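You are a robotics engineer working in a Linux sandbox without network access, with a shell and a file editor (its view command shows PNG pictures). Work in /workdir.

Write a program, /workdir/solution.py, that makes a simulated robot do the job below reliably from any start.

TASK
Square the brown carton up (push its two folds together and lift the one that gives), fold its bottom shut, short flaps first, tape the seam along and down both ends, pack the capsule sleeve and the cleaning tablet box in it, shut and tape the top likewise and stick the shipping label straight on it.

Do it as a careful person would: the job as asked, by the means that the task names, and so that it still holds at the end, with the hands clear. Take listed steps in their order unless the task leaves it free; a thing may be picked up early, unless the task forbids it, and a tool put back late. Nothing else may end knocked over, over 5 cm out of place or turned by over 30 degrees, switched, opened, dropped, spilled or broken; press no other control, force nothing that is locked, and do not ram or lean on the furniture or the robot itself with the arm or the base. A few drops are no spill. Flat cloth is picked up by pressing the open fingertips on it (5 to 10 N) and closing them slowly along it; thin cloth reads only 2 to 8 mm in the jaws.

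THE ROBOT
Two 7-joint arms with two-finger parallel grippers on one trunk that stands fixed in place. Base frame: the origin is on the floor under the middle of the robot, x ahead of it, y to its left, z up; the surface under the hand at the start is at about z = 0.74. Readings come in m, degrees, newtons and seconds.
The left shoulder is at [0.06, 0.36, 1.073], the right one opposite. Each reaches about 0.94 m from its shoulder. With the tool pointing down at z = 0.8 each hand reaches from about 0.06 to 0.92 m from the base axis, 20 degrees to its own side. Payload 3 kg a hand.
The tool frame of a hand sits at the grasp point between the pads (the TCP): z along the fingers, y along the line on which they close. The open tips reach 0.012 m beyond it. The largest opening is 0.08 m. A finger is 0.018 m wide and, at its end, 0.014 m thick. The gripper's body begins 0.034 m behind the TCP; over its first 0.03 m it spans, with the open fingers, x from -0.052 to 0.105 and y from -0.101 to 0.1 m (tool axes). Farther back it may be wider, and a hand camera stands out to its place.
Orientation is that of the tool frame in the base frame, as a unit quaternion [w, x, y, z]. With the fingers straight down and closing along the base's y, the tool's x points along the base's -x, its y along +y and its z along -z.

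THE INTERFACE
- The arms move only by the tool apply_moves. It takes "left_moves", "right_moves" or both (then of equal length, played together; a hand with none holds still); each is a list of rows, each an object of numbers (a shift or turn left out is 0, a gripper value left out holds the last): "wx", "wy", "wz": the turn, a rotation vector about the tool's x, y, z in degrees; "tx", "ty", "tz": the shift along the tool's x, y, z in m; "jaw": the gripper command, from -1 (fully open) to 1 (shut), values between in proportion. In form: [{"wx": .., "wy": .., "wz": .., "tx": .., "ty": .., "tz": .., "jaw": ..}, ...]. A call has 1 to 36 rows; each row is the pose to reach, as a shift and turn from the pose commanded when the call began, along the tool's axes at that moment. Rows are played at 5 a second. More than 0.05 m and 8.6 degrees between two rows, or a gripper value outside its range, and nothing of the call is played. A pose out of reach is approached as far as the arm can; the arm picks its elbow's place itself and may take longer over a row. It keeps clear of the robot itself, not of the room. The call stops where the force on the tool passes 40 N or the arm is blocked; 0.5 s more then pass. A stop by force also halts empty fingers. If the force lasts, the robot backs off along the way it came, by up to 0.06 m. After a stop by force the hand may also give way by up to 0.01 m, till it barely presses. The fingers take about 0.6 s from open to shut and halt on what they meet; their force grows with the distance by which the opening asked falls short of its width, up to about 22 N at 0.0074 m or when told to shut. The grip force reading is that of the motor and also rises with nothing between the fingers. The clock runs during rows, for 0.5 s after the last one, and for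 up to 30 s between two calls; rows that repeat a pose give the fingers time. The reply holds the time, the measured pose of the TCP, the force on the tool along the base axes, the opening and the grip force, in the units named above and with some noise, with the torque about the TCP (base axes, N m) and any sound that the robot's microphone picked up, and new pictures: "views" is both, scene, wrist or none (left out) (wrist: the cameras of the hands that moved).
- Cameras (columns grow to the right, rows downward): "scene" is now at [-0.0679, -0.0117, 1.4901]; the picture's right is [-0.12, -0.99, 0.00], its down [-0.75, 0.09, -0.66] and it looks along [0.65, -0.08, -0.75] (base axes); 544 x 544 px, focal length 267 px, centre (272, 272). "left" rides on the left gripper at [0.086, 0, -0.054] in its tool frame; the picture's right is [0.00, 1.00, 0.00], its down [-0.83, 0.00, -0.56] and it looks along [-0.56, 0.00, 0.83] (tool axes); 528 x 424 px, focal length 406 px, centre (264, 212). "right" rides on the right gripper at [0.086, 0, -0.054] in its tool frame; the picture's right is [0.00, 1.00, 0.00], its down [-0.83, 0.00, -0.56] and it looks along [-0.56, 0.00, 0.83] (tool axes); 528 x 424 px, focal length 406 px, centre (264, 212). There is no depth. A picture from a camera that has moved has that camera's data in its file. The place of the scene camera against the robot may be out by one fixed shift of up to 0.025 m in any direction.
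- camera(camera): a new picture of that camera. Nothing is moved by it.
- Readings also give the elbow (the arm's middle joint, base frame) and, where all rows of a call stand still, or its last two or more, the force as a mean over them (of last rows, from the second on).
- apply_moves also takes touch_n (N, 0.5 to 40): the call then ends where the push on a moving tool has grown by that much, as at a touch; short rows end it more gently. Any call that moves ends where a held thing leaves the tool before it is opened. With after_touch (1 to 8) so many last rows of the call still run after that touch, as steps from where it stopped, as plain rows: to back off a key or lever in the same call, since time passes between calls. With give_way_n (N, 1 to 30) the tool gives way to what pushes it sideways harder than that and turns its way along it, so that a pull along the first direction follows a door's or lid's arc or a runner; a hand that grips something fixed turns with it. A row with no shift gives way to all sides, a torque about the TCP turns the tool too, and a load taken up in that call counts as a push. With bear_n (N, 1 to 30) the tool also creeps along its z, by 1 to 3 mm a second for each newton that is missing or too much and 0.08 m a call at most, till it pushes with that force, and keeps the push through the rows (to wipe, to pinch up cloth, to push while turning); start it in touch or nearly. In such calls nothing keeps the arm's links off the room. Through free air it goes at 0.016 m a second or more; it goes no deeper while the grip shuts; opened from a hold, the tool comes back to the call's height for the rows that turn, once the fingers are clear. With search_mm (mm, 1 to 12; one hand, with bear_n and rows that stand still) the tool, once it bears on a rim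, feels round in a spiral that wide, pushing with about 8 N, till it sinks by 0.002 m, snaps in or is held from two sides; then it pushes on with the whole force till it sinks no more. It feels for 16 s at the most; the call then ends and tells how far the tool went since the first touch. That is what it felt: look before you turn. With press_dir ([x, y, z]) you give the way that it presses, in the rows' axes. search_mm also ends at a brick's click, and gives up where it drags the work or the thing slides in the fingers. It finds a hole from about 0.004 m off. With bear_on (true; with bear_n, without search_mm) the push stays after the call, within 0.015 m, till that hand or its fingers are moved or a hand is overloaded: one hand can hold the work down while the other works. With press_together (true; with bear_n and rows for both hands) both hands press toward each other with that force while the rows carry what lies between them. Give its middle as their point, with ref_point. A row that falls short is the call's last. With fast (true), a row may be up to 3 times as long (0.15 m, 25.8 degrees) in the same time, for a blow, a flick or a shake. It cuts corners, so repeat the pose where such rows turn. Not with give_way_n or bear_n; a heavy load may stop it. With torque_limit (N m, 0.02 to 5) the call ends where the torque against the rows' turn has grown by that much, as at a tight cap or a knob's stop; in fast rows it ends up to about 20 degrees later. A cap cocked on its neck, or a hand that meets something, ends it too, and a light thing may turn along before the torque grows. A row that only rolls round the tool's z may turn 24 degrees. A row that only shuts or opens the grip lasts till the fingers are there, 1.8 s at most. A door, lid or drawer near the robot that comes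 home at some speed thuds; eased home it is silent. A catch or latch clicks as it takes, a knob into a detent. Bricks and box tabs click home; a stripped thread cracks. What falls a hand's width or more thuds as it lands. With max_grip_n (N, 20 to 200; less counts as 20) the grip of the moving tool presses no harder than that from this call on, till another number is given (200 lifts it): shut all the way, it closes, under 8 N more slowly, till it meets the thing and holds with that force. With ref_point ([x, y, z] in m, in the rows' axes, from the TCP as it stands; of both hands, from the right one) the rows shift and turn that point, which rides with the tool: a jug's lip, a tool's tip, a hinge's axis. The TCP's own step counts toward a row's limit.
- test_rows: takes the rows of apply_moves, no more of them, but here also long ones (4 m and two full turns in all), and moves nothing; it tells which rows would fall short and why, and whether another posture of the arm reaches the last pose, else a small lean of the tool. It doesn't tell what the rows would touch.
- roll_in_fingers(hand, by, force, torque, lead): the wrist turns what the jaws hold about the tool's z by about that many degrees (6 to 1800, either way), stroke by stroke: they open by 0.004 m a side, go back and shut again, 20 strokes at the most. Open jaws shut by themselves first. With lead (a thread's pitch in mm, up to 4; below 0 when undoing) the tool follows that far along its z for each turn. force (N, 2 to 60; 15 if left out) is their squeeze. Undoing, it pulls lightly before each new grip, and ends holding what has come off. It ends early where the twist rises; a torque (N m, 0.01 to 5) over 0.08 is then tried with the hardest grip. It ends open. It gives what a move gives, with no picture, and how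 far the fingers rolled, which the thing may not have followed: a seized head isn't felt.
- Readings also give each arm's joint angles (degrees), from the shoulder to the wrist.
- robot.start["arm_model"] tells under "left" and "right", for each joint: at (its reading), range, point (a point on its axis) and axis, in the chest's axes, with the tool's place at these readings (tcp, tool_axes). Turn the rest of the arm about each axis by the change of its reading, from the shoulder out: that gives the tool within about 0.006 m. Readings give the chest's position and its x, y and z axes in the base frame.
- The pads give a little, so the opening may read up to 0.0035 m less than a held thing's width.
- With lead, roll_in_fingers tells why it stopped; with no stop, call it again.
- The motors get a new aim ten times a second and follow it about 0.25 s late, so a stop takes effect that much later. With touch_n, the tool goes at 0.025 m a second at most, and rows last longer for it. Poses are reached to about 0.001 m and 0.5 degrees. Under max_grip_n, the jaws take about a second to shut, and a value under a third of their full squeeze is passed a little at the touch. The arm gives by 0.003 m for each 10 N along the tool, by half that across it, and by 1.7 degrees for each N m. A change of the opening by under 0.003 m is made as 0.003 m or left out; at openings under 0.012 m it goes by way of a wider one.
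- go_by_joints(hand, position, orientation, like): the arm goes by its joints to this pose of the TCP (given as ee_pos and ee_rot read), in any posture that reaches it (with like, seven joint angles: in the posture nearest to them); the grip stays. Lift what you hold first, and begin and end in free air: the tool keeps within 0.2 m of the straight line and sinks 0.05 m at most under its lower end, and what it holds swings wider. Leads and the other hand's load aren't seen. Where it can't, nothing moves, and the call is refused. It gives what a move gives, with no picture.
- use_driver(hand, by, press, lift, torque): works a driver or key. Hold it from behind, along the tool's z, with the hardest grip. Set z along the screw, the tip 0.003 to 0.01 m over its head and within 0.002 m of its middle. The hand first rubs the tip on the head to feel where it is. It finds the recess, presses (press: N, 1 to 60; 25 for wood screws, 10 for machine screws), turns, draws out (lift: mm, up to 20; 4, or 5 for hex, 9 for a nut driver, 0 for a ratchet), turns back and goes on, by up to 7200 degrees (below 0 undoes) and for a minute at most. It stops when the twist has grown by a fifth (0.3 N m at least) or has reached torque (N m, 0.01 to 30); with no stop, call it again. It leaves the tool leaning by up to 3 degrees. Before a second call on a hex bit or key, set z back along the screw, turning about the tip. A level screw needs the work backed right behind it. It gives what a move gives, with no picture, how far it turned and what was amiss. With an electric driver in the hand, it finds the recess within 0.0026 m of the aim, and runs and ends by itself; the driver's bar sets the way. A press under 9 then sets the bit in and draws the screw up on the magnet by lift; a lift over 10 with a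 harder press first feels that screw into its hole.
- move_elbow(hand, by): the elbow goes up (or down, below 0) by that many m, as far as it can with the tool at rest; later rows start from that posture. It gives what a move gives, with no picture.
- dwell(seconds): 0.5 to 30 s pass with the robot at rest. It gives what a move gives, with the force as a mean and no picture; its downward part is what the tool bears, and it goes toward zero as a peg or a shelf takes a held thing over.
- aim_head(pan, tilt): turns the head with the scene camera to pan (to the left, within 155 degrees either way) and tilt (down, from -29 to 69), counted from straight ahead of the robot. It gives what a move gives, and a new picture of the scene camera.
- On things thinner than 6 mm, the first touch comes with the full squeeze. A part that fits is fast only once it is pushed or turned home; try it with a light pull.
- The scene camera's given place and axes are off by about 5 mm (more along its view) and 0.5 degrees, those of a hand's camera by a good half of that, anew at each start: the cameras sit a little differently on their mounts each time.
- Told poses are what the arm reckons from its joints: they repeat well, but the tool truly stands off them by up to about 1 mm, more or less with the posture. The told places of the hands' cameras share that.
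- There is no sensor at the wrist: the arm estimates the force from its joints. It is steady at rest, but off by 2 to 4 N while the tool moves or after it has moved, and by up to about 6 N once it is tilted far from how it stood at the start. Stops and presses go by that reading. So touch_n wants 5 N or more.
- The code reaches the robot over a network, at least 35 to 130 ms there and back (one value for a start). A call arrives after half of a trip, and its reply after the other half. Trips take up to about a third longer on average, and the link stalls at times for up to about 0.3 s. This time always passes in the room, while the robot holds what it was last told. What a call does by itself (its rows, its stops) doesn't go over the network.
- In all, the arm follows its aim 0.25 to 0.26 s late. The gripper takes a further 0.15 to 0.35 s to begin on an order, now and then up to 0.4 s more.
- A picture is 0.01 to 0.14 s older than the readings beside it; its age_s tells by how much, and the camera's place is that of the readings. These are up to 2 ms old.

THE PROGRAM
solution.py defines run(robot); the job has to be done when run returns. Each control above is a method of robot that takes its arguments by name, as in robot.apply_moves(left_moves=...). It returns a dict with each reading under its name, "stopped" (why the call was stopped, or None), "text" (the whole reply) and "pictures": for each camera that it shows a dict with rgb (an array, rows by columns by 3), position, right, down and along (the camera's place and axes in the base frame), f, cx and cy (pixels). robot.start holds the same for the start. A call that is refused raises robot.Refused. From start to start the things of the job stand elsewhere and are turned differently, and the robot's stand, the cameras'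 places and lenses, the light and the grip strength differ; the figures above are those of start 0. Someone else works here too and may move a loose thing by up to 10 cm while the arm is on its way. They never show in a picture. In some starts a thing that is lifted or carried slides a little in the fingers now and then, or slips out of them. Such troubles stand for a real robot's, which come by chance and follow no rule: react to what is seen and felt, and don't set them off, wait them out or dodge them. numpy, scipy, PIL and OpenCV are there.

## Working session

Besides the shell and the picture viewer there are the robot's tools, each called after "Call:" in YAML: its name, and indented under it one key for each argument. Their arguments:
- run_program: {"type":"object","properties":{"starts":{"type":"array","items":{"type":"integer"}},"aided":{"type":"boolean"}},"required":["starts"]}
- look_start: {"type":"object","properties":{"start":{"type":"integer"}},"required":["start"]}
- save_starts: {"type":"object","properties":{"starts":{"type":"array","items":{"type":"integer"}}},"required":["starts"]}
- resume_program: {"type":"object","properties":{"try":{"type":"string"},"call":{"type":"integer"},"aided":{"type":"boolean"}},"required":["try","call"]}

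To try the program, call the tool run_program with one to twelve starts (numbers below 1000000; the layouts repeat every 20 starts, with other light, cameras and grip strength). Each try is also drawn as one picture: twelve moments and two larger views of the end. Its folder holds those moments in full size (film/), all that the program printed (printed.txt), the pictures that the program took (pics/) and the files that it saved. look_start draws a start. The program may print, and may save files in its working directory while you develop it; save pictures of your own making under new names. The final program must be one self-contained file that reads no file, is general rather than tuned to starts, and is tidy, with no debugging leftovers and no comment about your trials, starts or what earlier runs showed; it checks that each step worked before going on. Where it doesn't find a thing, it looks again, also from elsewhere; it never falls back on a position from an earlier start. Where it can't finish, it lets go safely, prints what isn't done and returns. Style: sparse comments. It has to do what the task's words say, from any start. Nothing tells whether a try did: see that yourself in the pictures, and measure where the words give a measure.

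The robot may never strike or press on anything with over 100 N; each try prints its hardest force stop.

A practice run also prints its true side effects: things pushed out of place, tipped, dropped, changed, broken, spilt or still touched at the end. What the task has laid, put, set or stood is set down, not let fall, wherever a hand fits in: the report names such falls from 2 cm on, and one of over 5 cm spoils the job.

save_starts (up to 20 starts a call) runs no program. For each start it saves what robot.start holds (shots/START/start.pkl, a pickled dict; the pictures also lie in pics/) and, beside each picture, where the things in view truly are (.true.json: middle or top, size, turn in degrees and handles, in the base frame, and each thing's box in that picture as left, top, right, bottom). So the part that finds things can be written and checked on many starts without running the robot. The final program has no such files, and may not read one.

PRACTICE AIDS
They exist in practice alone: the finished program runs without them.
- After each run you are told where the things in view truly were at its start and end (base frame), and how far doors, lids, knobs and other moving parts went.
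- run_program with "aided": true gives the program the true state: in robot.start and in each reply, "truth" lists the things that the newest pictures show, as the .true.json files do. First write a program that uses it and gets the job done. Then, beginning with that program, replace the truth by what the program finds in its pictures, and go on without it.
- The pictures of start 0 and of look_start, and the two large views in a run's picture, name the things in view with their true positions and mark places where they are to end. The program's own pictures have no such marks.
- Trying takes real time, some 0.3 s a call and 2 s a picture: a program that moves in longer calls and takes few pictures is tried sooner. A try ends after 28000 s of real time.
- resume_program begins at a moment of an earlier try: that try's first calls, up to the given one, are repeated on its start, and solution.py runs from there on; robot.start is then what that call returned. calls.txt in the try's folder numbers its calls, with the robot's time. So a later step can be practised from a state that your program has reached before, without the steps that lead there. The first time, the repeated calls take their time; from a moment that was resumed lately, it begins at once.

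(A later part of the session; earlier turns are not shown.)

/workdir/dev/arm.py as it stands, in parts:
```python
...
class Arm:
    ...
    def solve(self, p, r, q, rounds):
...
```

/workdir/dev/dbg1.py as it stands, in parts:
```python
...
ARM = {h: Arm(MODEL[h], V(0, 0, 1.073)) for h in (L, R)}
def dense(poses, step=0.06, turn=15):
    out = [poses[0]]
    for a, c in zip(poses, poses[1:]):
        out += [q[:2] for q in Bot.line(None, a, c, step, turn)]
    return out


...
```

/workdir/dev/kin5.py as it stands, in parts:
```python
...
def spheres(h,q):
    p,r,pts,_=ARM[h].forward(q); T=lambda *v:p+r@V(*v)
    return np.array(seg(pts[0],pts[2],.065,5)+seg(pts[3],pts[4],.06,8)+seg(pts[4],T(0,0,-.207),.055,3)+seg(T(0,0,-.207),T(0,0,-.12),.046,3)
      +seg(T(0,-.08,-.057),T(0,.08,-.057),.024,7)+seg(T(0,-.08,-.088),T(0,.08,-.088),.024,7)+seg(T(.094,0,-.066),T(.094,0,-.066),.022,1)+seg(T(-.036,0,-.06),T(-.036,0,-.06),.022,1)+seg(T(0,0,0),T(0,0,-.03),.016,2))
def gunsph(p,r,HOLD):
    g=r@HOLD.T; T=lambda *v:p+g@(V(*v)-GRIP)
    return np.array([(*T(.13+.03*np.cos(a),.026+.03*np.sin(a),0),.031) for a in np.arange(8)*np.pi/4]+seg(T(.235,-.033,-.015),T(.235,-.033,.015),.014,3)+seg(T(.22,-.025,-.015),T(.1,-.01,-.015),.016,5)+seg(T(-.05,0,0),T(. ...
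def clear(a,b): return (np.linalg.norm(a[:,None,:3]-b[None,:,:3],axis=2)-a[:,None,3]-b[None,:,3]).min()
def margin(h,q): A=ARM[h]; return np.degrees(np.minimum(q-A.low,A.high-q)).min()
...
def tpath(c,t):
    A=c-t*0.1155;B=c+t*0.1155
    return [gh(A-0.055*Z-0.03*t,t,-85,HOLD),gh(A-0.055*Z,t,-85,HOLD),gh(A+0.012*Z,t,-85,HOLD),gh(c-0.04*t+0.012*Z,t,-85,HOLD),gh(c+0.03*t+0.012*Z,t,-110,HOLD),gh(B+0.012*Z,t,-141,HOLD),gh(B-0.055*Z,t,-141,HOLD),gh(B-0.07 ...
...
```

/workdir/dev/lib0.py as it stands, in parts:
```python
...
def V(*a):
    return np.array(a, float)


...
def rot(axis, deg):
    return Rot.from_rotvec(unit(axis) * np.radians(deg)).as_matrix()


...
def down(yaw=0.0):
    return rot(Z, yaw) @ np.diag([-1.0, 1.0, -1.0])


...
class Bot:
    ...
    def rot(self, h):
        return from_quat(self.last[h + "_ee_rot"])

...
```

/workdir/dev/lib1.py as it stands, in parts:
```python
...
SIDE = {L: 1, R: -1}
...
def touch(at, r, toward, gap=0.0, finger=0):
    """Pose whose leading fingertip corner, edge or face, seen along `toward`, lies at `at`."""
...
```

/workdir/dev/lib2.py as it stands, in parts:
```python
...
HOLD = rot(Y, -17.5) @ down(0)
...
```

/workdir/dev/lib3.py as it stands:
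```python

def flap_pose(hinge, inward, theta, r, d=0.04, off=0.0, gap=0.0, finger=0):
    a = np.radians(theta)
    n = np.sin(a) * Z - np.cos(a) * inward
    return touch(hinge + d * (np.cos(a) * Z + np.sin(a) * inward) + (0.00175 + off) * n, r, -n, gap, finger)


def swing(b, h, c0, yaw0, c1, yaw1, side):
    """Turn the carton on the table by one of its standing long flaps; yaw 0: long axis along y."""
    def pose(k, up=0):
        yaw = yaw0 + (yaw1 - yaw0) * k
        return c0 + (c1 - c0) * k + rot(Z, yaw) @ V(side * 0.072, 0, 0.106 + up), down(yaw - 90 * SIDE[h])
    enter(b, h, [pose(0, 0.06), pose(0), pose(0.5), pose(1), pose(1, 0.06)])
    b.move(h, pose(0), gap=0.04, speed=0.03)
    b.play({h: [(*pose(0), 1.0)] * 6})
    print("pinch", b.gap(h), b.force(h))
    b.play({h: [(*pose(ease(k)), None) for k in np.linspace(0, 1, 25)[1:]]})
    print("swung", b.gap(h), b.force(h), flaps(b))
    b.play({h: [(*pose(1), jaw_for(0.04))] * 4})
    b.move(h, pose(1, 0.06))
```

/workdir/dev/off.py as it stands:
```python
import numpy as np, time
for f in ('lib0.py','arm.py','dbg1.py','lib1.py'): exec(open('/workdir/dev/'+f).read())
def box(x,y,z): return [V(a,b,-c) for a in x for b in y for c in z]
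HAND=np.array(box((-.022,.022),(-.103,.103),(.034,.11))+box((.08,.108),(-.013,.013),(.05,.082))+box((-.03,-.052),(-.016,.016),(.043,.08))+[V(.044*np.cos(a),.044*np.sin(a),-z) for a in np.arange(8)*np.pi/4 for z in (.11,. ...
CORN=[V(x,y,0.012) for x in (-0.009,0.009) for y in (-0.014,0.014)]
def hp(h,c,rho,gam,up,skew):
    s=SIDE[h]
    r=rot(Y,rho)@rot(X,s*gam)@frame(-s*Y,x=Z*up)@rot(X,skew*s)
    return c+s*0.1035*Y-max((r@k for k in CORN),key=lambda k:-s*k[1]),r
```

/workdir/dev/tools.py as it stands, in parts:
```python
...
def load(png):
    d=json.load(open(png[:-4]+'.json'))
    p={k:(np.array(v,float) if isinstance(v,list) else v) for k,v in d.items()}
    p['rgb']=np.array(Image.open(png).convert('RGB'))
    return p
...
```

View /workdir/pics/map.png

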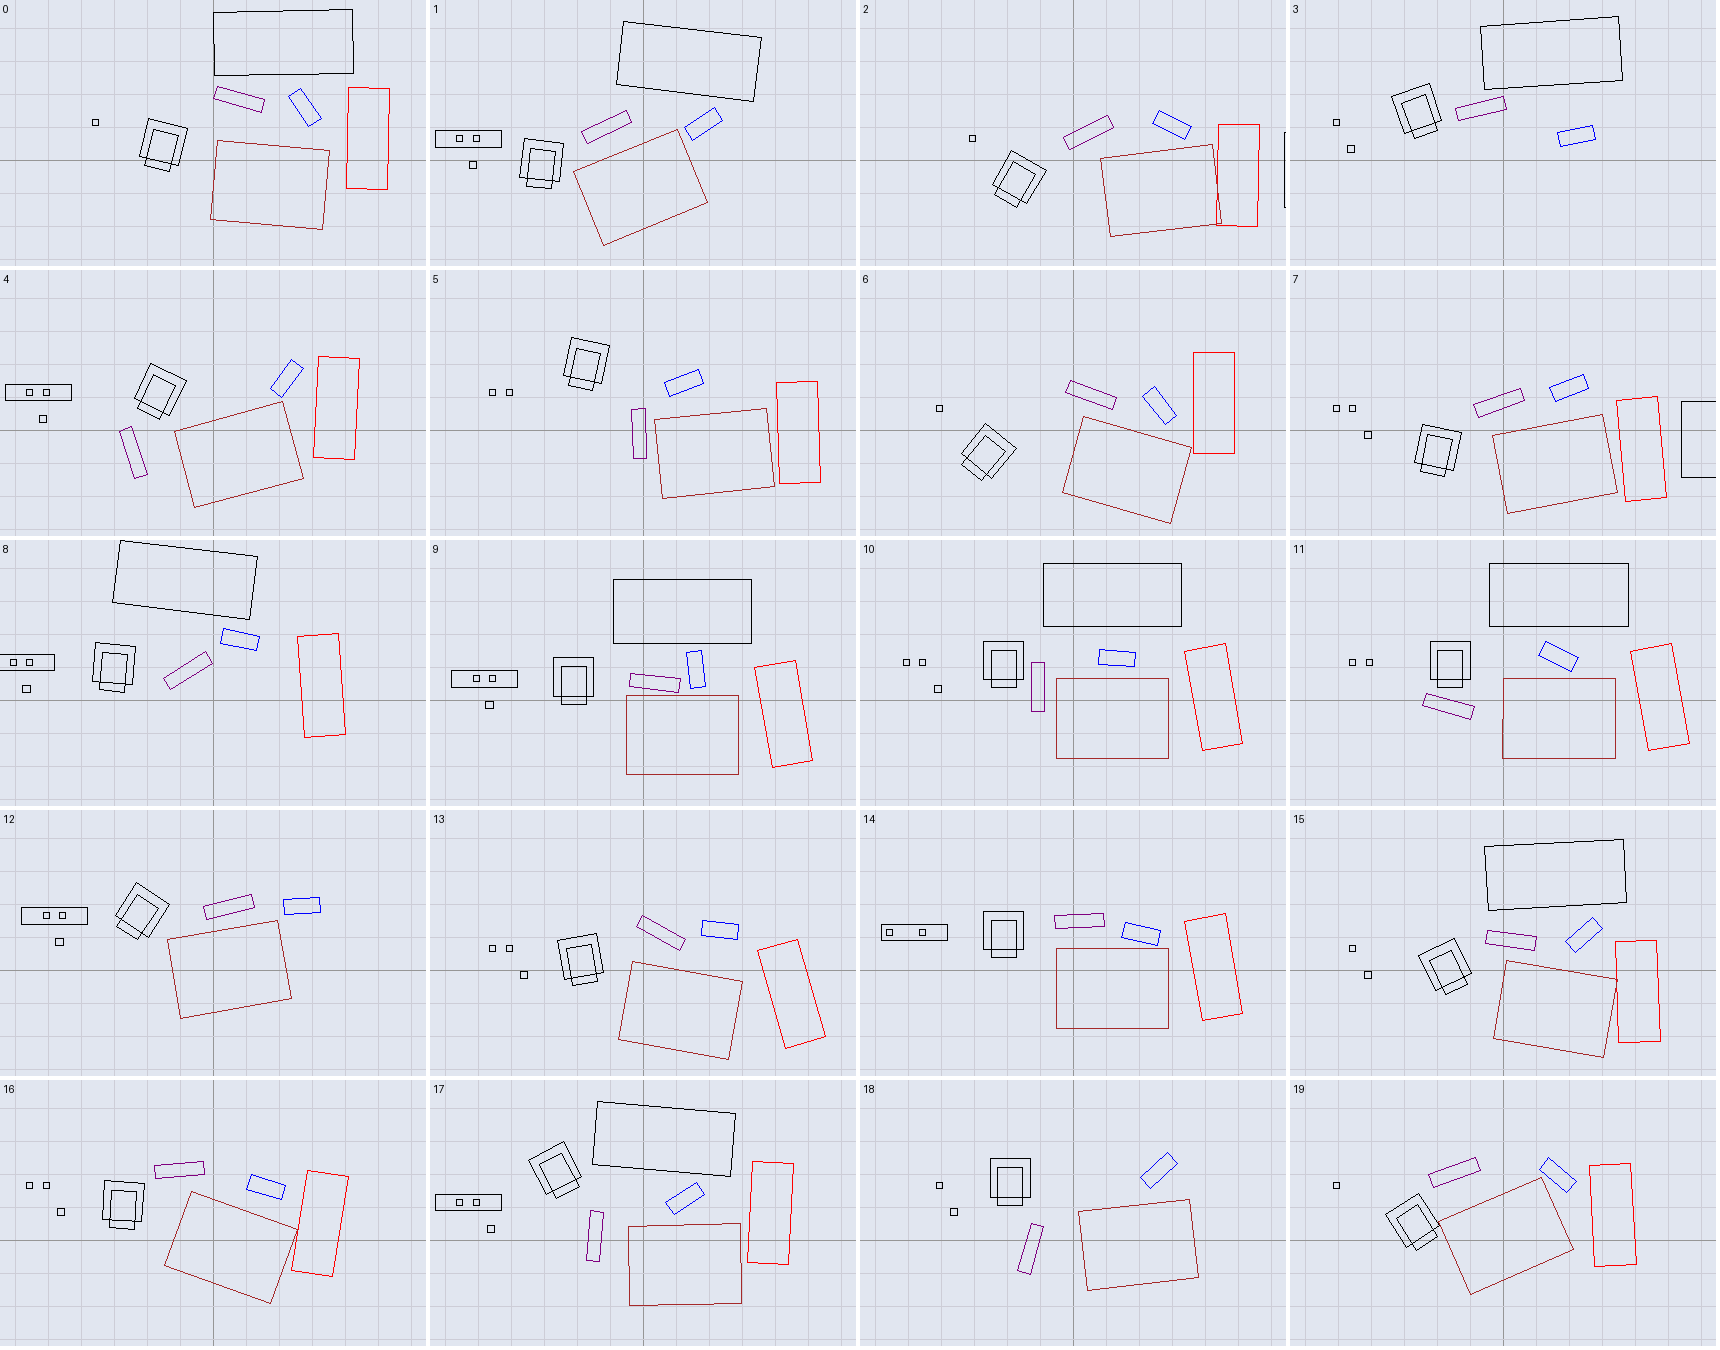

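```bash
cd /workdir/dev; cat kin3.py | head -20; cat > kin6.py <<'EOF'
exec(open('/workdir/dev/kin5.py').read().split("if __name__")[0])
exec(open('/workdir/dev/lib3.py').read())
import sys
def follow(h,P,q):
    worst=99;qs=[];sv=9;ez=9
    for a,b_ in zip([P[0]]+P,P):
        for p,r in dense([a,b_]):
            q,miss,pts,jac=ARM[h].solve(p,r,q,40)
            worst=min(worst,margin(h,q) if miss<1e-3 else -miss*1000); sv=min(sv,np.linalg.svd(jac,compute_uv=False)[-1]); ez=min(ez,pts[3][2])
        qs.append(q)
    return worst,sv,ez,qs
def best(h,P,n=10,seed=0):
    rng=np.random.default_rng(seed); out=[]
    for k in range(n):
        q=np.radians([30,10,0,130,0,60,-30]+rng.normal(size=7)*[25,15,20,10,60,20,70]*(k>0))
        q,miss,_,_=ARM[h].solve(*P[0],np.clip(q,ARM[h].low,ARM[h].high),50)
        if miss<1e-3:
            m,sv,ez,qs=follow(h,P,q); out.append((min(m/25,sv/.08,(ez-1.1)/.15,1)-.15*abs(q[2]),m,sv,ez,qs))
    return max(out,key=lambda o:o[0]) if out else (-9,-99,0,0,[np.zeros(7)]*len(P))
def shortP(h,c,K):
    s=SIDE[h]
    return [flap_pose(c+K@V(-.008,s*.102,.0465),K@(-s*Y),th,K@rot(X,-s*np.interp(th,(0,90,135),(35,25,20)))@down(0),.038,0,.08) for th in (-10,45,90,140)]
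def longP(h,c,K,ths=(-60,0,45,90)):
    s=-SIDE[h]
    return [flap_pose(c+K@V(s*.072,0,.051),K@(-s*X),th,K@rot(Y,s*30)@down(90+90*s),.06,0,.06) for th in ths]
if __name__=='__main__':
  for beta in (0,-15,-25,-35,-45):
    K=rot(Z,beta); t=-K@Y
    for c in (V(0.39,-0.13,0.8),V(0.39,0,0.86),V(0.49,-0.13,0.86),V(0.49,0,0.8)):
        S={h:best(h,shortP(h,c,K),4) for h in (L,R)}; G={h:best(h,longP(h,c,K),6) for h in (L,R)}
        T=best(R,tpath(c+.053*Z,t),8)
        cl=lambda A:min(clear(spheres(L,a),spheres(R,b)) for a,b in zip(A[L][4],A[R][4]))
        print(beta,c,'short %.0f %.0f cl %.3f | long %.0f %.0f cl %.3f | tape %.0f sv %.2f ez %.2f'%(S[L][1],S[R][1],cl(S),G[L][1],G[R][1],cl(G),*T[1:4]),np.degrees(T[4][1]).round(),np.degrees(T[4][6]).round(),flush=True)
EOF
time python3 kin6.py
```

```text
exec(open('/workdir/dev/off.py').read())
import sys
ROLLER=V(0.235,-0.033,0); GRIP=V(0.05,0,0)
def gun_frame(t,phi):
    a=np.radians(phi); x,y=np.cos(a)*t+np.sin(a)*Z, np.sin(a)*t-np.cos(a)*Z
    return np.column_stack([x,y,np.cross(x,y)])
def gh(at,t,phi,grip):
    g=gun_frame(t,phi); return at+g@(GRIP-ROLLER), g@grip
def path(c,t,grip,pa=-50,pb=-150):
    A=c-t*0.1155;B=c+t*0.1155
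    return dense([gh(A-0.05*Z-0.03*t,t,pa,grip),gh(A-0.05*Z,t,pa,grip),gh(A+0.012*Z,t,-70,grip),gh(B+0.012*Z,t,-115,grip),gh(B-0.05*Z,t,pb,grip)],0.08,20)
if __name__=='__main__':
  for name,grip in (('tail0',down(0)),('tail20',rot(Y,-20)@down(0)),('head0',down(180)),('head30',rot(Y,-30)@down(180)),('head45',rot(Y,-45)@down(180))):
    for psi in (90,112,135,157):
        t=rot(Z,psi)@X; out=[]
        for xc,yc in ((0.40,-0.12),(0.40,0),(0.46,-0.12),(0.46,0)):
            s,like=ARM[R].posture(path(V(xc,yc,0.845),t,grip),tries=10)
            out.append('%5.2f'%s)
        print(name,psi,*out,np.round(like) if like else None,flush=True)Traceback (most recent call last):
  File "/workdir/dev/kin6.py", line 1, in <module>
    exec(open('/workdir/dev/kin5.py').read().split("if __name__")[0])
    ~~~~^^^^^^^^^^^^^^^^^^^^^^^^^^^^^^^^^^^^^^^^^^^^^^^^^^^^^^^^^^^^^
  File "<string>", line 1
    exec(open('/workdir/dev/kin3.py').read().split("
                                                   ^
SyntaxError: unterminated string literal (detected at line 1)

real	0m0.029s
user	0m0.024s
sys	0m0.004s
```

```bash
cd /workdir/dev; sed -i '1s/.*/exec(open("\/workdir\/dev\/kin5.py").read().rsplit("if __name__",1)[0])/' kin6.py; time python3 kin6.py
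```

```text
0 [ 0.39 -0.13  0.8 ] short 27 10 cl -0.046 | long 37 39 cl -0.026 | tape 54 sv 0.11 ez 1.26 [ 35.  38.  -0.  88.  37. 118.  36.] [  4.  27. -12. 116.  10. 117. -52.]
0 [0.39 0.   0.86] short 12 12 cl -0.046 | long 15 53 cl -0.026 | tape 37 sv 0.04 ez 1.16 [ 44.  52.  -4.  57.  52. 127.  54.] [ 21.  20. -15. 116.  24. 122. -40.]
0 [ 0.49 -0.13  0.86] short 37 25 cl -0.046 | long 39 49 cl -0.026 | tape 32 sv 0.03 ez 1.14 [ 29.  55.   1.  50.  40. 137.  47.] [ -4.  36.  -2.  90.  11. 133. -45.]
0 [0.49 0.   0.8 ] short 30 30 cl -0.046 | long 20 46 cl -0.026 | tape -99 sv 0.00 ez 0.00 [0. 0. 0. 0. 0. 0. 0.] [0. 0. 0. 0. 0. 0. 0.]
-15 [ 0.39 -0.13  0.8 ] short 34 0 cl -0.046 | long 27 35 cl -0.026 | tape 42 sv 0.11 ez 1.26 [ 31.  37.  -2.  91.  45. 113.  40.] [  5.  18. -19. 132.  18. 110. -48.]
-15 [0.39 0.   0.86] short 23 3 cl -0.046 | long 6 49 cl -0.026 | tape 39 sv 0.06 ez 1.19 [ 39.  47.  -2.  67.  56. 116.  57.] [ 19.   7. -17. 135.  33. 112. -35.]
-15 [ 0.49 -0.13  0.86] short 48 14 cl -0.046 | long 28 55 cl -0.026 | tape 35 sv 0.03 ez 1.15 [ 25.  53.  -3.  55.  50. 130.  53.] [ -0.  24. -13. 111.  22. 124. -42.]
-15 [0.49 0.   0.8 ] short 41 23 cl -0.046 | long 12 54 cl -0.026 | tape -99 sv 0.00 ez 0.00 [0. 0. 0. 0. 0. 0. 0.] [0. 0. 0. 0. 0. 0. 0.]
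-25 [ 0.39 -0.13  0.8 ] short 41 -8 cl -0.042 | long 22 33 cl -0.026 | tape 31 sv 0.12 ez 1.27 [ 29.  35.  -4.  94.  50. 108.  42.] [  6.  11. -23. 143.  23. 106. -46.]
-25 [0.39 0.   0.86] short 29 3 cl -0.046 | long 1 46 cl -0.026 | tape 26 sv 0.08 ez 1.22 [ 34.  42.   1.  74.  58. 108.  59.] [ 16.  -2. -16. 148.  40. 105. -31.]
-25 [ 0.49 -0.13  0.86] short 58 8 cl -0.046 | long 32 52 cl -0.026 | tape 41 sv 0.05 ez 1.17 [ 23.  50.  -3.  60.  54. 123.  55.] [  1.  16. -17. 124.  28. 118. -38.]
-25 [0.49 0.   0.8 ] short 46 20 cl -0.046 | long 10 60 cl -0.026 | tape -99 sv 0.00 ez 0.00 [0. 0. 0. 0. 0. 0. 0.] [0. 0. 0. 0. 0. 0. 0.]
-35 [ 0.39 -0.13  0.8 ] short 48 -4 cl -0.045 | long 17 30 cl -0.026 | tape 20 sv 0.12 ez 1.28 [ 26.  33.  -5.  98.  55. 104.  44.] [  7.   3. -28. 154.  28. 100. -43.]
-35 [0.39 0.   0.86] short 32 6 cl -0.046 | long -99 42 cl 0.416 | tape 14 sv 0.10 ez 1.24 [ 33.  38.  -1.  82.  63. 102.  59.] [ 19. -13. -19. 160.  47.  98. -26.]
-35 [ 0.49 -0.13  0.86] short 65 3 cl -0.046 | long 24 49 cl -0.026 | tape 38 sv 0.07 ez 1.20 [ 21.  46.  -4.  67.  58. 117.  57.] [  3.   7. -21. 136.  34. 112. -35.]
-35 [0.49 0.   0.8 ] short 49 22 cl -0.046 | long 7 59 cl -0.026 | tape -99 sv 0.00 ez 0.00 [0. 0. 0. 0. 0. 0. 0.] [0. 0. 0. 0. 0. 0. 0.]
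-45 [ 0.39 -0.13  0.8 ] short 53 -99 cl 0.299 | long 8 27 cl -0.026 | tape 9 sv 0.13 ez 1.29 [ 15.  30.   4. 103.  57.  96.  47.] [ -4.  -5. -20. 165.  33.  95. -40.]
-45 [0.39 0.   0.86] short 35 4 cl -0.046 | long -99 39 cl 0.416 | tape 2 sv 0.11 ez 1.27 [30. 33. -0. 90. 66. 94. 59.] [ 18. -25. -17. 172.  57.  90. -21.]
-45 [ 0.49 -0.13  0.86] short 64 4 cl -0.046 | long 24 46 cl -0.026 | tape 25 sv 0.08 ez 1.22 [ 13.  42.   3.  75.  57. 107.  59.] [ -5.  -3. -14. 149.  40. 105. -30.]
-45 [0.49 0.   0.8 ] short 52 -99 cl 0.453 | long 27 55 cl -0.026 | tape 20 sv 0.02 ez 1.10 [ 26.  58.  -2.  57.  67. 102.  64.] [ 17.   5. -14. 152.  60.  91. -33.]
real	0m5.281s
user	0m5.349s
sys	0m0.056s
```

```bash
cd /workdir/dev
cat > kin7.py <<'EOF'
exec(open('/workdir/dev/kin6.py').read().rsplit("if __name__",1)[0])
for beta in (0,-12):
  K=rot(Z,beta); t=-K@Y
  for c in (V(0.43,-0.13,0.793),V(0.43,-0.06,0.793),V(0.43,-0.1,0.861)):
    top=c+.053*Z; P=tpath(top,t); T=best(R,P,8); out=[]
    RS=[np.vstack([spheres(R,q),gunsph(*p,HOLD)]) for q,p in zip(T[4],P)]
    for name,r,gap,s in (('45/25',rot(Z,-45)@rot(Y,-25)@down(0),.05,.06),('30/30',rot(Z,-30)@rot(Y,-30)@down(0),.07,.06),('30/40',rot(Z,-30)@rot(Y,-40)@down(0),.07,.05),('0/35',rot(Y,-35)@down(0),0,.05),('90/0',down(-90),.04,.09)):
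        H=best(L,[touch(top+s*t,K@r,-Z,gap)],6)
        out.append('%s m%.0f cl %.3f'%(name,H[1],min(clear(a,spheres(L,H[4][0])) for a in RS[:4])))
    H=best(L,[touch(top-.07*t,K@rot(Z,-45)@rot(Y,-25)@down(0),-Z,.05)],6)
    print(beta,c,'tape %.0f sv %.2f ez %.2f'%T[1:4],' | '.join(out),'|| second m%.0f'%H[1],[round(clear(a,spheres(L,H[4][0])),3) for a in RS[4:]])
EOF
python3 kin7.py
```

```text
0 [ 0.43  -0.13   0.793] tape 51 sv 0.09 ez 1.22 45/25 m39 cl 0.003 | 30/30 m37 cl -0.003 | 30/40 m23 cl -0.025 | 0/35 m22 cl -0.009 | 90/0 m60 cl -0.017 || second m28 [np.float64(0.005), np.float64(0.125), np.float64(0.119), np.float64(0.078)]
0 [ 0.43  -0.06   0.793] tape 39 sv 0.05 ez 1.16 45/25 m33 cl -0.014 | 30/30 m29 cl -0.003 | 30/40 m15 cl -0.025 | 0/35 m43 cl -0.009 | 90/0 m65 cl -0.042 || second m24 [np.float64(0.005), np.float64(0.125), np.float64(0.119), np.float64(0.078)]
0 [ 0.43  -0.1    0.861] tape 45 sv 0.08 ez 1.22 45/25 m45 cl -0.022 | 30/30 m41 cl -0.008 | 30/40 m28 cl -0.025 | 0/35 m26 cl -0.009 | 90/0 m70 cl -0.048 || second m29 [np.float64(0.005), np.float64(0.125), np.float64(0.119), np.float64(0.078)]
-12 [ 0.43  -0.13   0.793] tape 51 sv 0.09 ez 1.22 45/25 m37 cl 0.014 | 30/30 m32 cl -0.003 | 30/40 m16 cl -0.025 | 0/35 m34 cl -0.009 | 90/0 m62 cl 0.006 || second m30 [np.float64(0.005), np.float64(0.125), np.float64(0.119), np.float64(0.078)]
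-12 [ 0.43  -0.06   0.793] tape 41 sv 0.06 ez 1.17 45/25 m32 cl 0.012 | 30/30 m25 cl -0.003 | 30/40 m25 cl -0.025 | 0/35 m35 cl -0.009 | 90/0 m62 cl -0.030 || second m28 [np.float64(0.005), np.float64(0.125), np.float64(0.119), np.float64(0.078)]
-12 [ 0.43  -0.1    0.861] tape 51 sv 0.08 ez 1.23 45/25 m43 cl -0.000 | 30/30 m37 cl -0.003 | 30/40 m21 cl -0.025 | 0/35 m26 cl -0.009 | 90/0 m71 cl -0.040 || second m33 [np.float64(0.005), np.float64(0.125), np.float64(0.119), np.float64(0.078)]
```

```bash
cd /workdir/dev; cat > kin7.py <<'EOF'
exec(open('/workdir/dev/kin6.py').read().rsplit("if __name__",1)[0])
NAMES=['up']*5+['fore']*8+['off']*3+['wrist']*3+['slab']*14+['cam','box','fin','fin']+['roll']*8+['roller']*3+['plate']*5+['handle']*5
def cl(a,b):
    d=np.linalg.norm(a[:,None,:3]-b[None,:,:3],axis=2)-a[:,None,3]-b[None,:,3]; i,j=np.unravel_index(d.argmin(),d.shape); return d[i,j],NAMES[i]+'-'+NAMES[j]
for beta in (0,-15,-25):
  K=rot(Z,beta); t=-K@Y
  for c in (V(0.43,-0.06,0.793),V(0.43,-0.1,0.861)):
    top=c+.053*Z; P=tpath(top,t)[:4]
    for q3 in (0,-30,30):
      q=np.radians([25,40,q3,90,50,110,45]); m,sv,ez,qs=follow(R,[P[0]],q); m,sv,ez,qs=follow(R,P,qs[0]); out=[]
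      RS=[np.vstack([spheres(R,q),gunsph(*p,HOLD)]) for q,p in zip(qs,P)]
      for yaw,tilt,gap,s in ((-45,25,.05,.08),(-45,10,.05,.08),(-20,30,.07,.08),(0,30,0,.08),(30,30,.07,.07),(-90,10,.04,.09)):
        p=touch(top+s*t,K@rot(Z,yaw)@rot(Y,-tilt)@down(0),-Z,gap); ql,miss,_,_=ARM[L].solve(*p,np.radians([50,10,0,130,0,50,0]),80)
        out.append('%d/%d m%.0f %.3f %s'%(yaw,tilt,margin(L,ql)-1e3*miss,*min(cl(a,spheres(L,ql)) for a in RS)))
      print(beta,c[1:],'q3 %.0f m%.0f sv%.2f'%(np.degrees(qs[1][2]),m,sv),' | '.join(out))
EOF
python3 kin7.py
```

```text
0 [-0.06   0.793] q3 7 m39 sv0.05 -45/25 m35 -0.018 fore-off | -45/10 m56 -0.036 fore-off | -20/30 m38 -0.000 fore-off | 0/30 m26 -0.003 fore-off | 30/30 m6 -0.017 fore-fore | -90/10 m59 -0.032 fore-off
0 [-0.06   0.793] q3 -10 m38 sv0.05 -45/25 m35 -0.022 fore-off | -45/10 m56 -0.032 fore-off | -20/30 m38 -0.006 fore-off | 0/30 m26 -0.005 fore-off | 30/30 m6 -0.027 fore-fore | -90/10 m59 -0.033 fore-off
0 [-0.06   0.793] q3 21 m37 sv0.06 -45/25 m35 -0.015 fore-off | -45/10 m56 -0.042 fore-off | -20/30 m38 0.003 fore-off | 0/30 m26 -0.003 fore-off | 30/30 m6 -0.013 fore-off | -90/10 m59 -0.038 fore-off
0 [-0.1    0.861] q3 6 m47 sv0.08 -45/25 m46 -0.024 fore-off | -45/10 m64 -0.034 fore-off | -20/30 m50 -0.008 fore-off | 0/30 m30 -0.008 fore-off | 30/30 m9 -0.023 fore-fore | -90/10 m67 -0.035 fore-off
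0 [-0.1    0.861] q3 -13 m42 sv0.08 -45/25 m46 -0.027 fore-off | -45/10 m64 -0.034 fore-off | -20/30 m50 -0.012 fore-off | 0/30 m30 -0.011 fore-off | 30/30 m9 -0.034 fore-fore | -90/10 m67 -0.033 fore-fore
0 [-0.1    0.861] q3 21 m49 sv0.08 -45/25 m46 -0.022 fore-off | -45/10 m64 -0.044 fore-off | -20/30 m50 -0.005 fore-off | 0/30 m30 -0.009 fore-off | 30/30 m9 -0.018 fore-off | -90/10 m67 -0.038 fore-off
-15 [-0.06   0.793] q3 4 m42 sv0.07 -45/25 m33 0.017 fore-off | -45/10 m53 -0.024 fore-off | -20/30 m29 0.013 plate-slab | 0/30 m37 0.017 plate-slab | 30/30 m12 0.019 fore-off | -90/10 m57 -0.027 fore-off
-15 [-0.06   0.793] q3 -12 m41 sv0.07 -45/25 m33 0.006 fore-off | -45/10 m53 -0.028 fore-off | -20/30 m29 0.013 plate-slab | 0/30 m37 0.017 plate-slab | 30/30 m12 0.013 fore-off | -90/10 m57 -0.029 fore-off
-15 [-0.06   0.793] q3 18 m40 sv0.07 -45/25 m33 0.025 fore-off | -45/10 m53 -0.020 fore-off | -20/30 m29 0.013 plate-slab | 0/30 m37 0.017 plate-slab | 30/30 m12 0.023 fore-off | -90/10 m57 -0.027 fore-off
-15 [-0.1    0.861] q3 3 m52 sv0.08 -45/25 m44 0.001 fore-off | -45/10 m61 -0.036 fore-off | -20/30 m42 0.013 plate-slab | 0/30 m40 0.012 fore-off | 30/30 m16 0.004 fore-off | -90/10 m65 -0.037 fore-off
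-15 [-0.1    0.861] q3 -15 m50 sv0.08 -45/25 m44 -0.012 fore-off | -45/10 m61 -0.038 fore-off | -20/30 m42 0.007 fore-off | 0/30 m40 0.001 fore-off | 30/30 m16 -0.004 fore-off | -90/10 m65 -0.035 fore-off
-15 [-0.1    0.861] q3 19 m51 sv0.08 -45/25 m44 0.011 fore-off | -45/10 m61 -0.033 fore-off | -20/30 m42 0.013 plate-slab | 0/30 m40 0.017 plate-slab | 30/30 m16 0.007 fore-off | -90/10 m65 -0.038 fore-off
-25 [-0.06   0.793] q3 2 m45 sv0.08 -45/25 m33 0.031 roll-slab | -45/10 m51 0.001 fore-off | -20/30 m25 0.013 plate-slab | 0/30 m34 0.018 plate-slab | 30/30 m16 0.045 plate-slab | -90/10 m55 -0.010 fore-off
-25 [-0.06   0.793] q3 -14 m44 sv0.08 -45/25 m33 0.031 roll-slab | -45/10 m51 -0.008 fore-off | -20/30 m25 0.013 plate-slab | 0/30 m34 0.018 plate-slab | 30/30 m16 0.037 fore-off | -90/10 m55 -0.015 fore-off
-25 [-0.06   0.793] q3 17 m44 sv0.08 -45/25 m33 0.031 roll-slab | -45/10 m51 0.009 fore-off | -20/30 m25 0.013 plate-slab | 0/30 m34 0.018 plate-slab | 30/30 m16 0.045 plate-slab | -90/10 m55 -0.006 fore-off
-25 [-0.1    0.861] q3 1 m55 sv0.09 -45/25 m44 0.027 fore-off | -45/10 m58 -0.018 fore-off | -20/30 m37 0.013 plate-slab | 0/30 m49 0.017 plate-slab | 30/30 m21 0.025 fore-off | -90/10 m63 -0.025 fore-off
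-25 [-0.1    0.861] q3 -16 m53 sv0.09 -45/25 m44 0.012 fore-off | -45/10 m58 -0.028 fore-off | -20/30 m37 0.013 plate-slab | 0/30 m49 0.017 plate-slab | 30/30 m21 0.014 fore-off | -90/10 m63 -0.030 fore-off
-25 [-0.1    0.861] q3 17 m54 sv0.09 -45/25 m44 0.031 roll-slab | -45/10 m58 -0.009 fore-off | -20/30 m37 0.013 plate-slab | 0/30 m49 0.017 plate-slab | 30/30 m21 0.035 fore-off | -90/10 m63 -0.021 fore-off
```

```bash
cd /workdir/dev; cat > kin8.py <<'EOF'
exec(open('/workdir/dev/kin7.py').read().split("for beta")[0])
for beta in (0,-10,-18):
  K=rot(Z,beta); t=-K@Y; cases=[]
  for c in (V(0.43,-0.05,0.793),V(0.43,-0.14,0.793),V(0.43,-0.1,0.861)):
    top=c+.053*Z; P=tpath(top,t)[:3]+[gh(top-.08*t+.012*Z,t,-85,HOLD)]
    q=np.radians([25,40,10,90,50,110,45]); m,sv,ez,qs=follow(R,[P[0]],q); m,sv,ez,qs=follow(R,P,qs[0])
    cases.append((top,[np.vstack([spheres(R,q),gunsph(*p,HOLD)]) for q,p in zip(qs,P)]))
  res=[]
  for yaw in (-60,-45,-30,-15,0,15):
   for tilt in (25,35,45,55):
    for s in (-.02,0,.02,.04,.06):
      ms=[];cs=[]
      for top,RS in cases:
        p=touch(top+s*t,K@rot(Z,yaw)@rot(Y,-tilt)@down(0),-Z,.06 if abs(yaw)>=30 else 0); ql,miss,_,_=ARM[L].solve(*p,np.radians([50,10,0,130,0,50,0]),80)
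        ms.append(margin(L,ql)-1e3*miss); S=spheres(L,ql); cs.append(min(cl(a,S) for a in RS))
      res.append((min(min(cs)[0],min(ms)/500),yaw,tilt,s,min(ms),min(cs)))
  print('beta',beta)
  for r in sorted(res,reverse=True)[:7]: print('  yaw %d tilt %d s %.2f m %.0f'%r[1:5],'%.3f %s'%r[5])
EOF
python3 kin8.py
```

```text
beta 0
  yaw -15 tilt 35 s 0.06 m 28 0.011 fore-off
  yaw -15 tilt 35 s 0.04 m 25 0.011 plate-slab
  yaw -60 tilt 35 s 0.06 m 16 0.010 fore-off
  yaw 0 tilt 35 s 0.04 m 10 0.008 fore-off
  yaw -15 tilt 45 s 0.06 m 4 0.028 plate-slab
  yaw -45 tilt 35 s 0.04 m 14 0.006 plate-fore
  yaw -45 tilt 35 s 0.06 m 16 0.006 plate-fore
beta -10
  yaw -15 tilt 35 s 0.06 m 25 0.030 plate-slab
  yaw -45 tilt 35 s 0.06 m 15 0.037 fore-off
  yaw -30 tilt 35 s 0.06 m 17 0.027 plate-fore
  yaw 0 tilt 35 s 0.06 m 18 0.023 fore-off
  yaw -60 tilt 35 s 0.06 m 19 0.023 plate-off
  yaw -45 tilt 35 s 0.04 m 14 0.019 roll-slab
  yaw 0 tilt 35 s 0.04 m 15 0.019 plate-slab
beta -18
  yaw 0 tilt 35 s 0.06 m 26 0.038 plate-slab
  yaw -45 tilt 35 s 0.06 m 15 0.038 roll-slab
  yaw -15 tilt 35 s 0.06 m 19 0.030 plate-slab
  yaw -30 tilt 35 s 0.06 m 15 0.029 plate-slab
  yaw -45 tilt 25 s 0.04 m 31 0.025 fore-off
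  yaw -60 tilt 35 s 0.06 m 22 0.023 plate-off
  yaw 15 tilt 35 s 0.06 m 11 0.035 fore-off
```

```bash
cd /workdir; ls runs | tail -8; ls runs/039_start14; for r in 039 040 042; do echo == $r; awk '/^def run/,0' runs/${r}_start14/solution.py 2>/dev/null; done; tail -30 runs/040_start14/printed.txt
```

```text
037_start14
038_start14
039_start14
040_start14
041_start14
042_start14
043_start14
044_start14
calls.txt
film
film.png
pics
printed.txt
solution.py
== 039
def run(robot):
    b = Bot(robot)
    c = V(0.459, -0.08, 0.861)
    def short(h, a, off=0):
        s = SIDE[h]
        tilt = np.interp(a, (0, 90, 135), (35, 25, 20))
        return flap_pose(c + V(-0.008, s * 0.102, 0.0465), -s * Y, a, rot(X, -s * tilt) @ down(0), 0.038, off, 0.08, -s)
    for h in (L, R):
        p, r = short(h, 0, off=0.03)
        enter(b, h, [(p + 0.06 * Z, r), (p, r), short(h, 90), short(h, 135)])
    b.move2([short(L, 0, off=0.015)], [short(R, 0, off=0.015)], gaps=(0.08, 0.08))
    both(b, lambda h, o: short(h, 0, off=o), [0.01, 0.005, 0.002, 0])
    f = {h: b.force(h) for h in (L, R)}
    def st(tag):
        print(tag, (b.force(L) - f[L]).round(), (b.force(R) - f[R]).round(), flaps(b), (truth(b).get("left bottom flap") or {}).get("pivot"))
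    last = 0
    for a in (45, 90, 110, 120, 128, 134, 140, 146, 152):
        rep = both(b, short, np.linspace(last, a, max(3, (a - last) // 4))[1:])
        last = a
        st(a)
        if rep["stopped"] or np.linalg.norm(b.force(L) - f[L]) > 18:
            break
    b.take(robot.dwell(seconds=30))
    st("hold")
    both(b, short, np.arange(last, 55, -4))
    st("back")
    b.take(robot.dwell(seconds=15))
    st("later")
    b.move2([(b.pos(L) + V(0, 0.05, 0.1), None)], [(b.pos(R) + V(0, -0.05, 0.1), None)])
    report(b, "end")
== 040
def run(robot):
    b = Bot(robot)
    c = V(0.459, -0.08, 0.861)
    def short(h, a, off=0):
        s = SIDE[h]
        tilt = np.interp(a, (0, 90, 135), (35, 25, 20))
        return flap_pose(c + V(-0.008, s * 0.102, 0.0465), -s * Y, a, rot(X, -s * tilt) @ down(0), 0.038, off, 0.08, -s)
    for h in (L, R):
        p, r = short(h, 0, off=0.03)
        enter(b, h, [(p + 0.06 * Z, r), (p, r), short(h, 90), short(h, 135)])
    b.move2([short(L, 0, off=0.015)], [short(R, 0, off=0.015)], gaps=(0.08, 0.08))
    both(b, lambda h, o: short(h, 0, off=o), [0.01, 0.005, 0.002, 0])
    f = {h: b.force(h) for h in (L, R)}
    def st(tag):
        print(tag, (b.force(L) - f[L]).round(), (b.force(R) - f[R]).round(), flaps(b))
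    both(b, short, np.arange(0, 136, 5))
    b.take(robot.dwell(seconds=30))
    st("hold")
    both(b, short, np.arange(135, 64, -5))
    st("back")
    for k in range(4):
        both(b, short, list(np.arange(65, 136, 10)) + list(np.arange(135, 64, -10)))
    st("cycled")
    both(b, short, np.arange(65, 136, 5))
    b.take(robot.dwell(seconds=30))
    st("hold")
    both(b, short, np.arange(135, 64, -5))
    st("back")
    b.move2([(b.pos(L) + V(0, 0.15, 0.12), None)], [(b.pos(R) + V(0, -0.05, 0.12), None)])
    c0, c = c, V(0.46, -0.04, 0.861)
    swing(b, R, c0, 0, c, 90, -1)
    c = c + V(0.004, 0, 0)
    G = 0.06
    def long(h, a, off=0):
        s = SIDE[h]
        return flap_pose(c + V(0, s * 0.072, 0.051), -s * Y, a, rot(X, -s * 30) @ down(-90 * s), 0.042, off, G)
    for h in (R, L):
        p, r = long(h, 0, off=0.03)
        enter(b, h, [(p + 0.08 * Z, r), (p, r), long(h, 90)])
    b.move2([long(L, 0, off=0.015)], [long(R, 0, off=0.015)], gaps=(G, G))
    both(b, lambda h, o: long(h, 0, off=o), [0.01, 0.005, 0.002, 0])
    f = {h: b.force(h) for h in (L, R)}
    last = 0
    for a in (12, 20, 26, 32, 38, 45, 60, 75, 88):
        rep = both(b, long, np.linspace(last, a, 5)[1:])
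        last = a
        st(a)
        if rep["stopped"]:
            return
    report(b, "end")
== 042
def run(robot):
    b = Bot(robot)
    c = V(0.4555, -0.0315, 0.861)
    t = -X
    E = c - 0.1035 * t + 0.0528 * Z
    phi = -85
    def st(tag):
        T = truth(b)
        print(tag, (b.force(L) - fl).round(), (b.force(R) - f0).round(), (np.array(b.last["right_ft_torque"]) - m0).round(2), flaps(b)[:12], (T.get("left bottom flap") or {}).get("pivot"), gun_truth(b), sounds(b))
    b.go(R, *gun_hand(E - 0.02 * t - 0.055 * Z, t, phi), step=0.005)
    f0, m0, fl = b.force(R), np.array(b.last["right_ft_torque"]), b.force(L)
    for o in (0.013, 0.010, 0.008, 0.006):
        b.go(R, *gun_hand(E - o * t - 0.055 * Z, t, phi), step=0.002)
        st(o)
    for z in (-0.03, 0.0):
        b.go(R, *gun_hand(E - o * t + z * Z, t, phi), step=0.004)
        st(z)
    b.play({R: [(*gun_hand(E - o * np.cos(a) * t + 0.0095 * np.sin(a) * Z, t, phi), None) for a in np.radians([15, 30, 45, 60, 75, 90])]})
    st("edge")
    for s in (0.03, 0.06):
        b.go(R, *gun_hand(E + s * t + 0.0095 * Z, t, phi), step=0.004)
        st(s)
    b.go(L, b.cmd[L][0] + V(0, 0, 0.02), step=0.004)
    st("left up")
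    b.move(L, (b.pos(L) + V(0, 0.05, 0.08), None), view_pose(V(0.56, 0.2, 1.02), V(0.52, -0.03, 0.9), (0, 0, -1)))
    st("left away")
    b.picture(L)
enter left rows 0.84
enter right rows 0.81
hold [-1. -3.  2.] [-1.  2.  4.] bb=0 bw=90 fb=0 ft=1 lb=131 lt=-0 lw=90 rb=133 rt=0 rw=90
back [ 0. -0. -3.] [ 0.  1. -0.] bb=0 bw=91 fb=0 ft=1 lb=79 lt=-0 lw=89 rb=80 rt=0 rw=89
cycled [ 1. -2. -3.] [-0.  1.  0.] bb=0 bw=92 fb=0 ft=1 lb=79 lt=-0 lw=88 rb=80 rt=0 rw=88
hold [ 2. -5.  2.] [-1.  3.  3.] bb=0 bw=92 fb=0 ft=1 lb=134 lt=-0 lw=88 rb=134 rt=0 rw=88
back [ 0. -1. -2.] [-0.  2.  1.] bb=0 bw=92 fb=0 ft=1 lb=81 lt=-0 lw=88 rb=81 rt=0 rw=88
enter right rows 0.93
pinch 0.0032 [-0.2 -1.2  1.7]
swung 0.0034 [ 0.  -1.2  2.1] bb=0 bw=93 fb=0 ft=-0 lb=81 lt=-0 lw=87 rb=81 rt=0 rw=87
enter right rows 0.99
enter left rows 0.99
12 [-0.  4.  2.] [-1. -5.  2.] bb=10 bw=92 fb=10 ft=0 lb=81 lt=-0 lw=88 rb=81 rt=0 rw=88
20 [1. 5. 4.] [-0. -9.  4.] bb=16 bw=91 fb=16 ft=0 lb=81 lt=-0 lw=89 rb=81 rt=0 rw=89
26 [-0.  9.  5.] [  0. -11.   5.] bb=20 bw=90 fb=20 ft=0 lb=81 lt=-0 lw=90 rb=81 rt=0 rw=90
32 [-0. 14.  8.] [  1. -17.   8.] bb=22 bw=90 fb=22 ft=0 lb=82 lt=-0 lw=90 rb=82 rt=0 rw=90
38 [-2. 20. 11.] [  2. -21.   9.] bb=26 bw=90 fb=26 ft=0 lb=83 lt=-0 lw=90 rb=83 rt=0 rw=90
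45 [0. 6. 5.] [ 4. -7.  6.] bb=41 bw=90 fb=41 ft=0 lb=86 lt=-0 lw=90 rb=86 rt=0 rw=90
60 [-1.  6.  1.] [ 1. -8.  3.] bb=57 bw=90 fb=58 ft=1 lb=88 lt=-0 lw=90 rb=87 rt=0 rw=90
75 [1. 5. 2.] [-1. -8.  7.] bb=71 bw=90 fb=72 ft=1 lb=88 lt=-0 lw=90 rb=88 rt=0 rw=90
88 [2. 2. 4.] [ 0. -4.  7.] bb=84 bw=90 fb=85 ft=0 lb=89 lt=-0 lw=90 rb=89 rt=0 rw=90
[end] t=275 FL=[0.  6.2 3.8] FR=[ 0.6 -4.7  7.4] bb=84 fb=85 lb=89 lt=-0 lw=90 rb=89 rt=0 rw=90 ([0.46, -0.111, 0.861], 0.0, 90)
```

```bash
cd /workdir; ls runs/044_start14/pics | head; python3 - <<'EOF'
import json
T=json.load(open('/workdir/shots/14/pics/000_scene.true.json'))['things']
for t in T:
    t.pop('box',None); print(json.dumps(t)[:330])
EOF
```

```text
166_left.json
166_left.png
168_scene.json
168_scene.png
171_left.json
171_left.png
174_left.json
174_left.png
{"name": "capsule sleeve", "centre": [0.65, -0.02, 0.76], "size": [0.15, 0.04, 0.04], "yaw": -87.0, "tilt": 0, "foot_top_z": [0.74, 0.78]}
{"name": "brown carton inside", "top": [0.4, -0.05, 0.813], "size": [0.188, 0.128], "yaw": -90.0}
{"name": "cleaning tablet box", "centre": [0.61, -0.207, 0.757], "size": [0.11, 0.045, 0.035], "yaw": 77.0, "tilt": 0, "foot_top_z": [0.74, 0.775]}
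{"name": "shipping label", "centre": [0.595, 0.21, 0.815], "size": [0.076, 0.114, 0.0], "yaw": -90.0, "tilt": 0, "foot_top_z": [0.814, 0.816]}
{"name": "long dark post", "centre": [0.615, 0.405, 0.832], "size": [0.018, 0.018, 0.168], "yaw": -90.0, "tilt": 0, "foot_top_z": [0.748, 0.916]}
{"name": "label feeder", "centre": [0.621, 0.21, 0.777], "size": [0.12, 0.118, 0.075], "yaw": -90.0, "tilt": 0, "foot_top_z": [0.74, 0.815]}
{"name": "long dark post", "centre": [0.615, 0.455, 0.832], "size": [0.018, 0.018, 0.168], "yaw": -90.0, "tilt": 0, "foot_top_z": [0.748, 0.916]}
{"name": "short pale post", "centre": [0.615, 0.505, 0.818], "size": [0.018, 0.018, 0.101], "yaw": -90.0, "tilt": 0, "foot_top_z": [0.768, 0.869]}
{"name": "brown carton back top flap", "centre": [0.531, -0.19, 0.751], "handles": [[0.559, -0.19, 0.751]], "moves": "turns", "axis": [0.0, 1.0, 0.0], "pivot": [0.496, -0.19, 0.751], "now": 0.0, "shut_open": [90.0, 0.0]}
{"name": "post rack", "centre": [0.615, 0.48, 0.758], "size": [0.2, 0.05, 0.037], "yaw": -90.0, "tilt": 0, "foot_top_z": [0.74, 0.777]}
{"name": "brown carton back wall", "centre": [0.445, -0.19, 0.751], "moves": "turns", "axis": [-1.0, 0.0, 0.0], "pivot": [0.445, -0.29, 0.749], "now": 178.0, "shut_open": [90.0, 0.0]}
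{"name": "short pale post", "centre": [0.615, 0.555, 0.818], "size": [0.018, 0.018, 0.101], "yaw": -90.0, "tilt": 0, "foot_top_z": [0.768, 0.869]}
{"name": "red tape gun", "centre": [0.509, -0.426, 0.769], "size": [0.307, 0.125, 0.058], "yaw": 10.0, "tilt": 0, "foot_top_z": [0.74, 0.798], "handles": [[0.42, -0.459, 0.769]]}
{"name": "brown carton back bottom flap", "centre": [0.359, -0.19, 0.751], "handles": [[0.331, -0.222, 0.751]], "moves": "turns", "axis": [0.0, -1.0, 0.0], "pivot": [0.394, -0.19, 0.751], "now": 0.0, "shut_open": [90.0, 0.0]}
{"name": "brown carton front top flap", "centre": [0.531, -0.05, 0.742], "handles": [[0.559, -0.05, 0.742]], "moves": "turns", "axis": [0.0, -1.0, 0.0], "pivot": [0.496, -0.05, 0.742], "now": 0.0, "shut_open": [90.0, 0.0]}
{"name": "brown carton left top flap", "centre": [0.527, -0.02, 0.748], "handles": [[0.555, -0.02, 0.748]], "moves": "turns", "axis": [0.0, 1.0, -0.03], "pivot": [0.492, -0.02, 0.748], "now": 0.0, "shut_open": [90.0, 0.0]}
```

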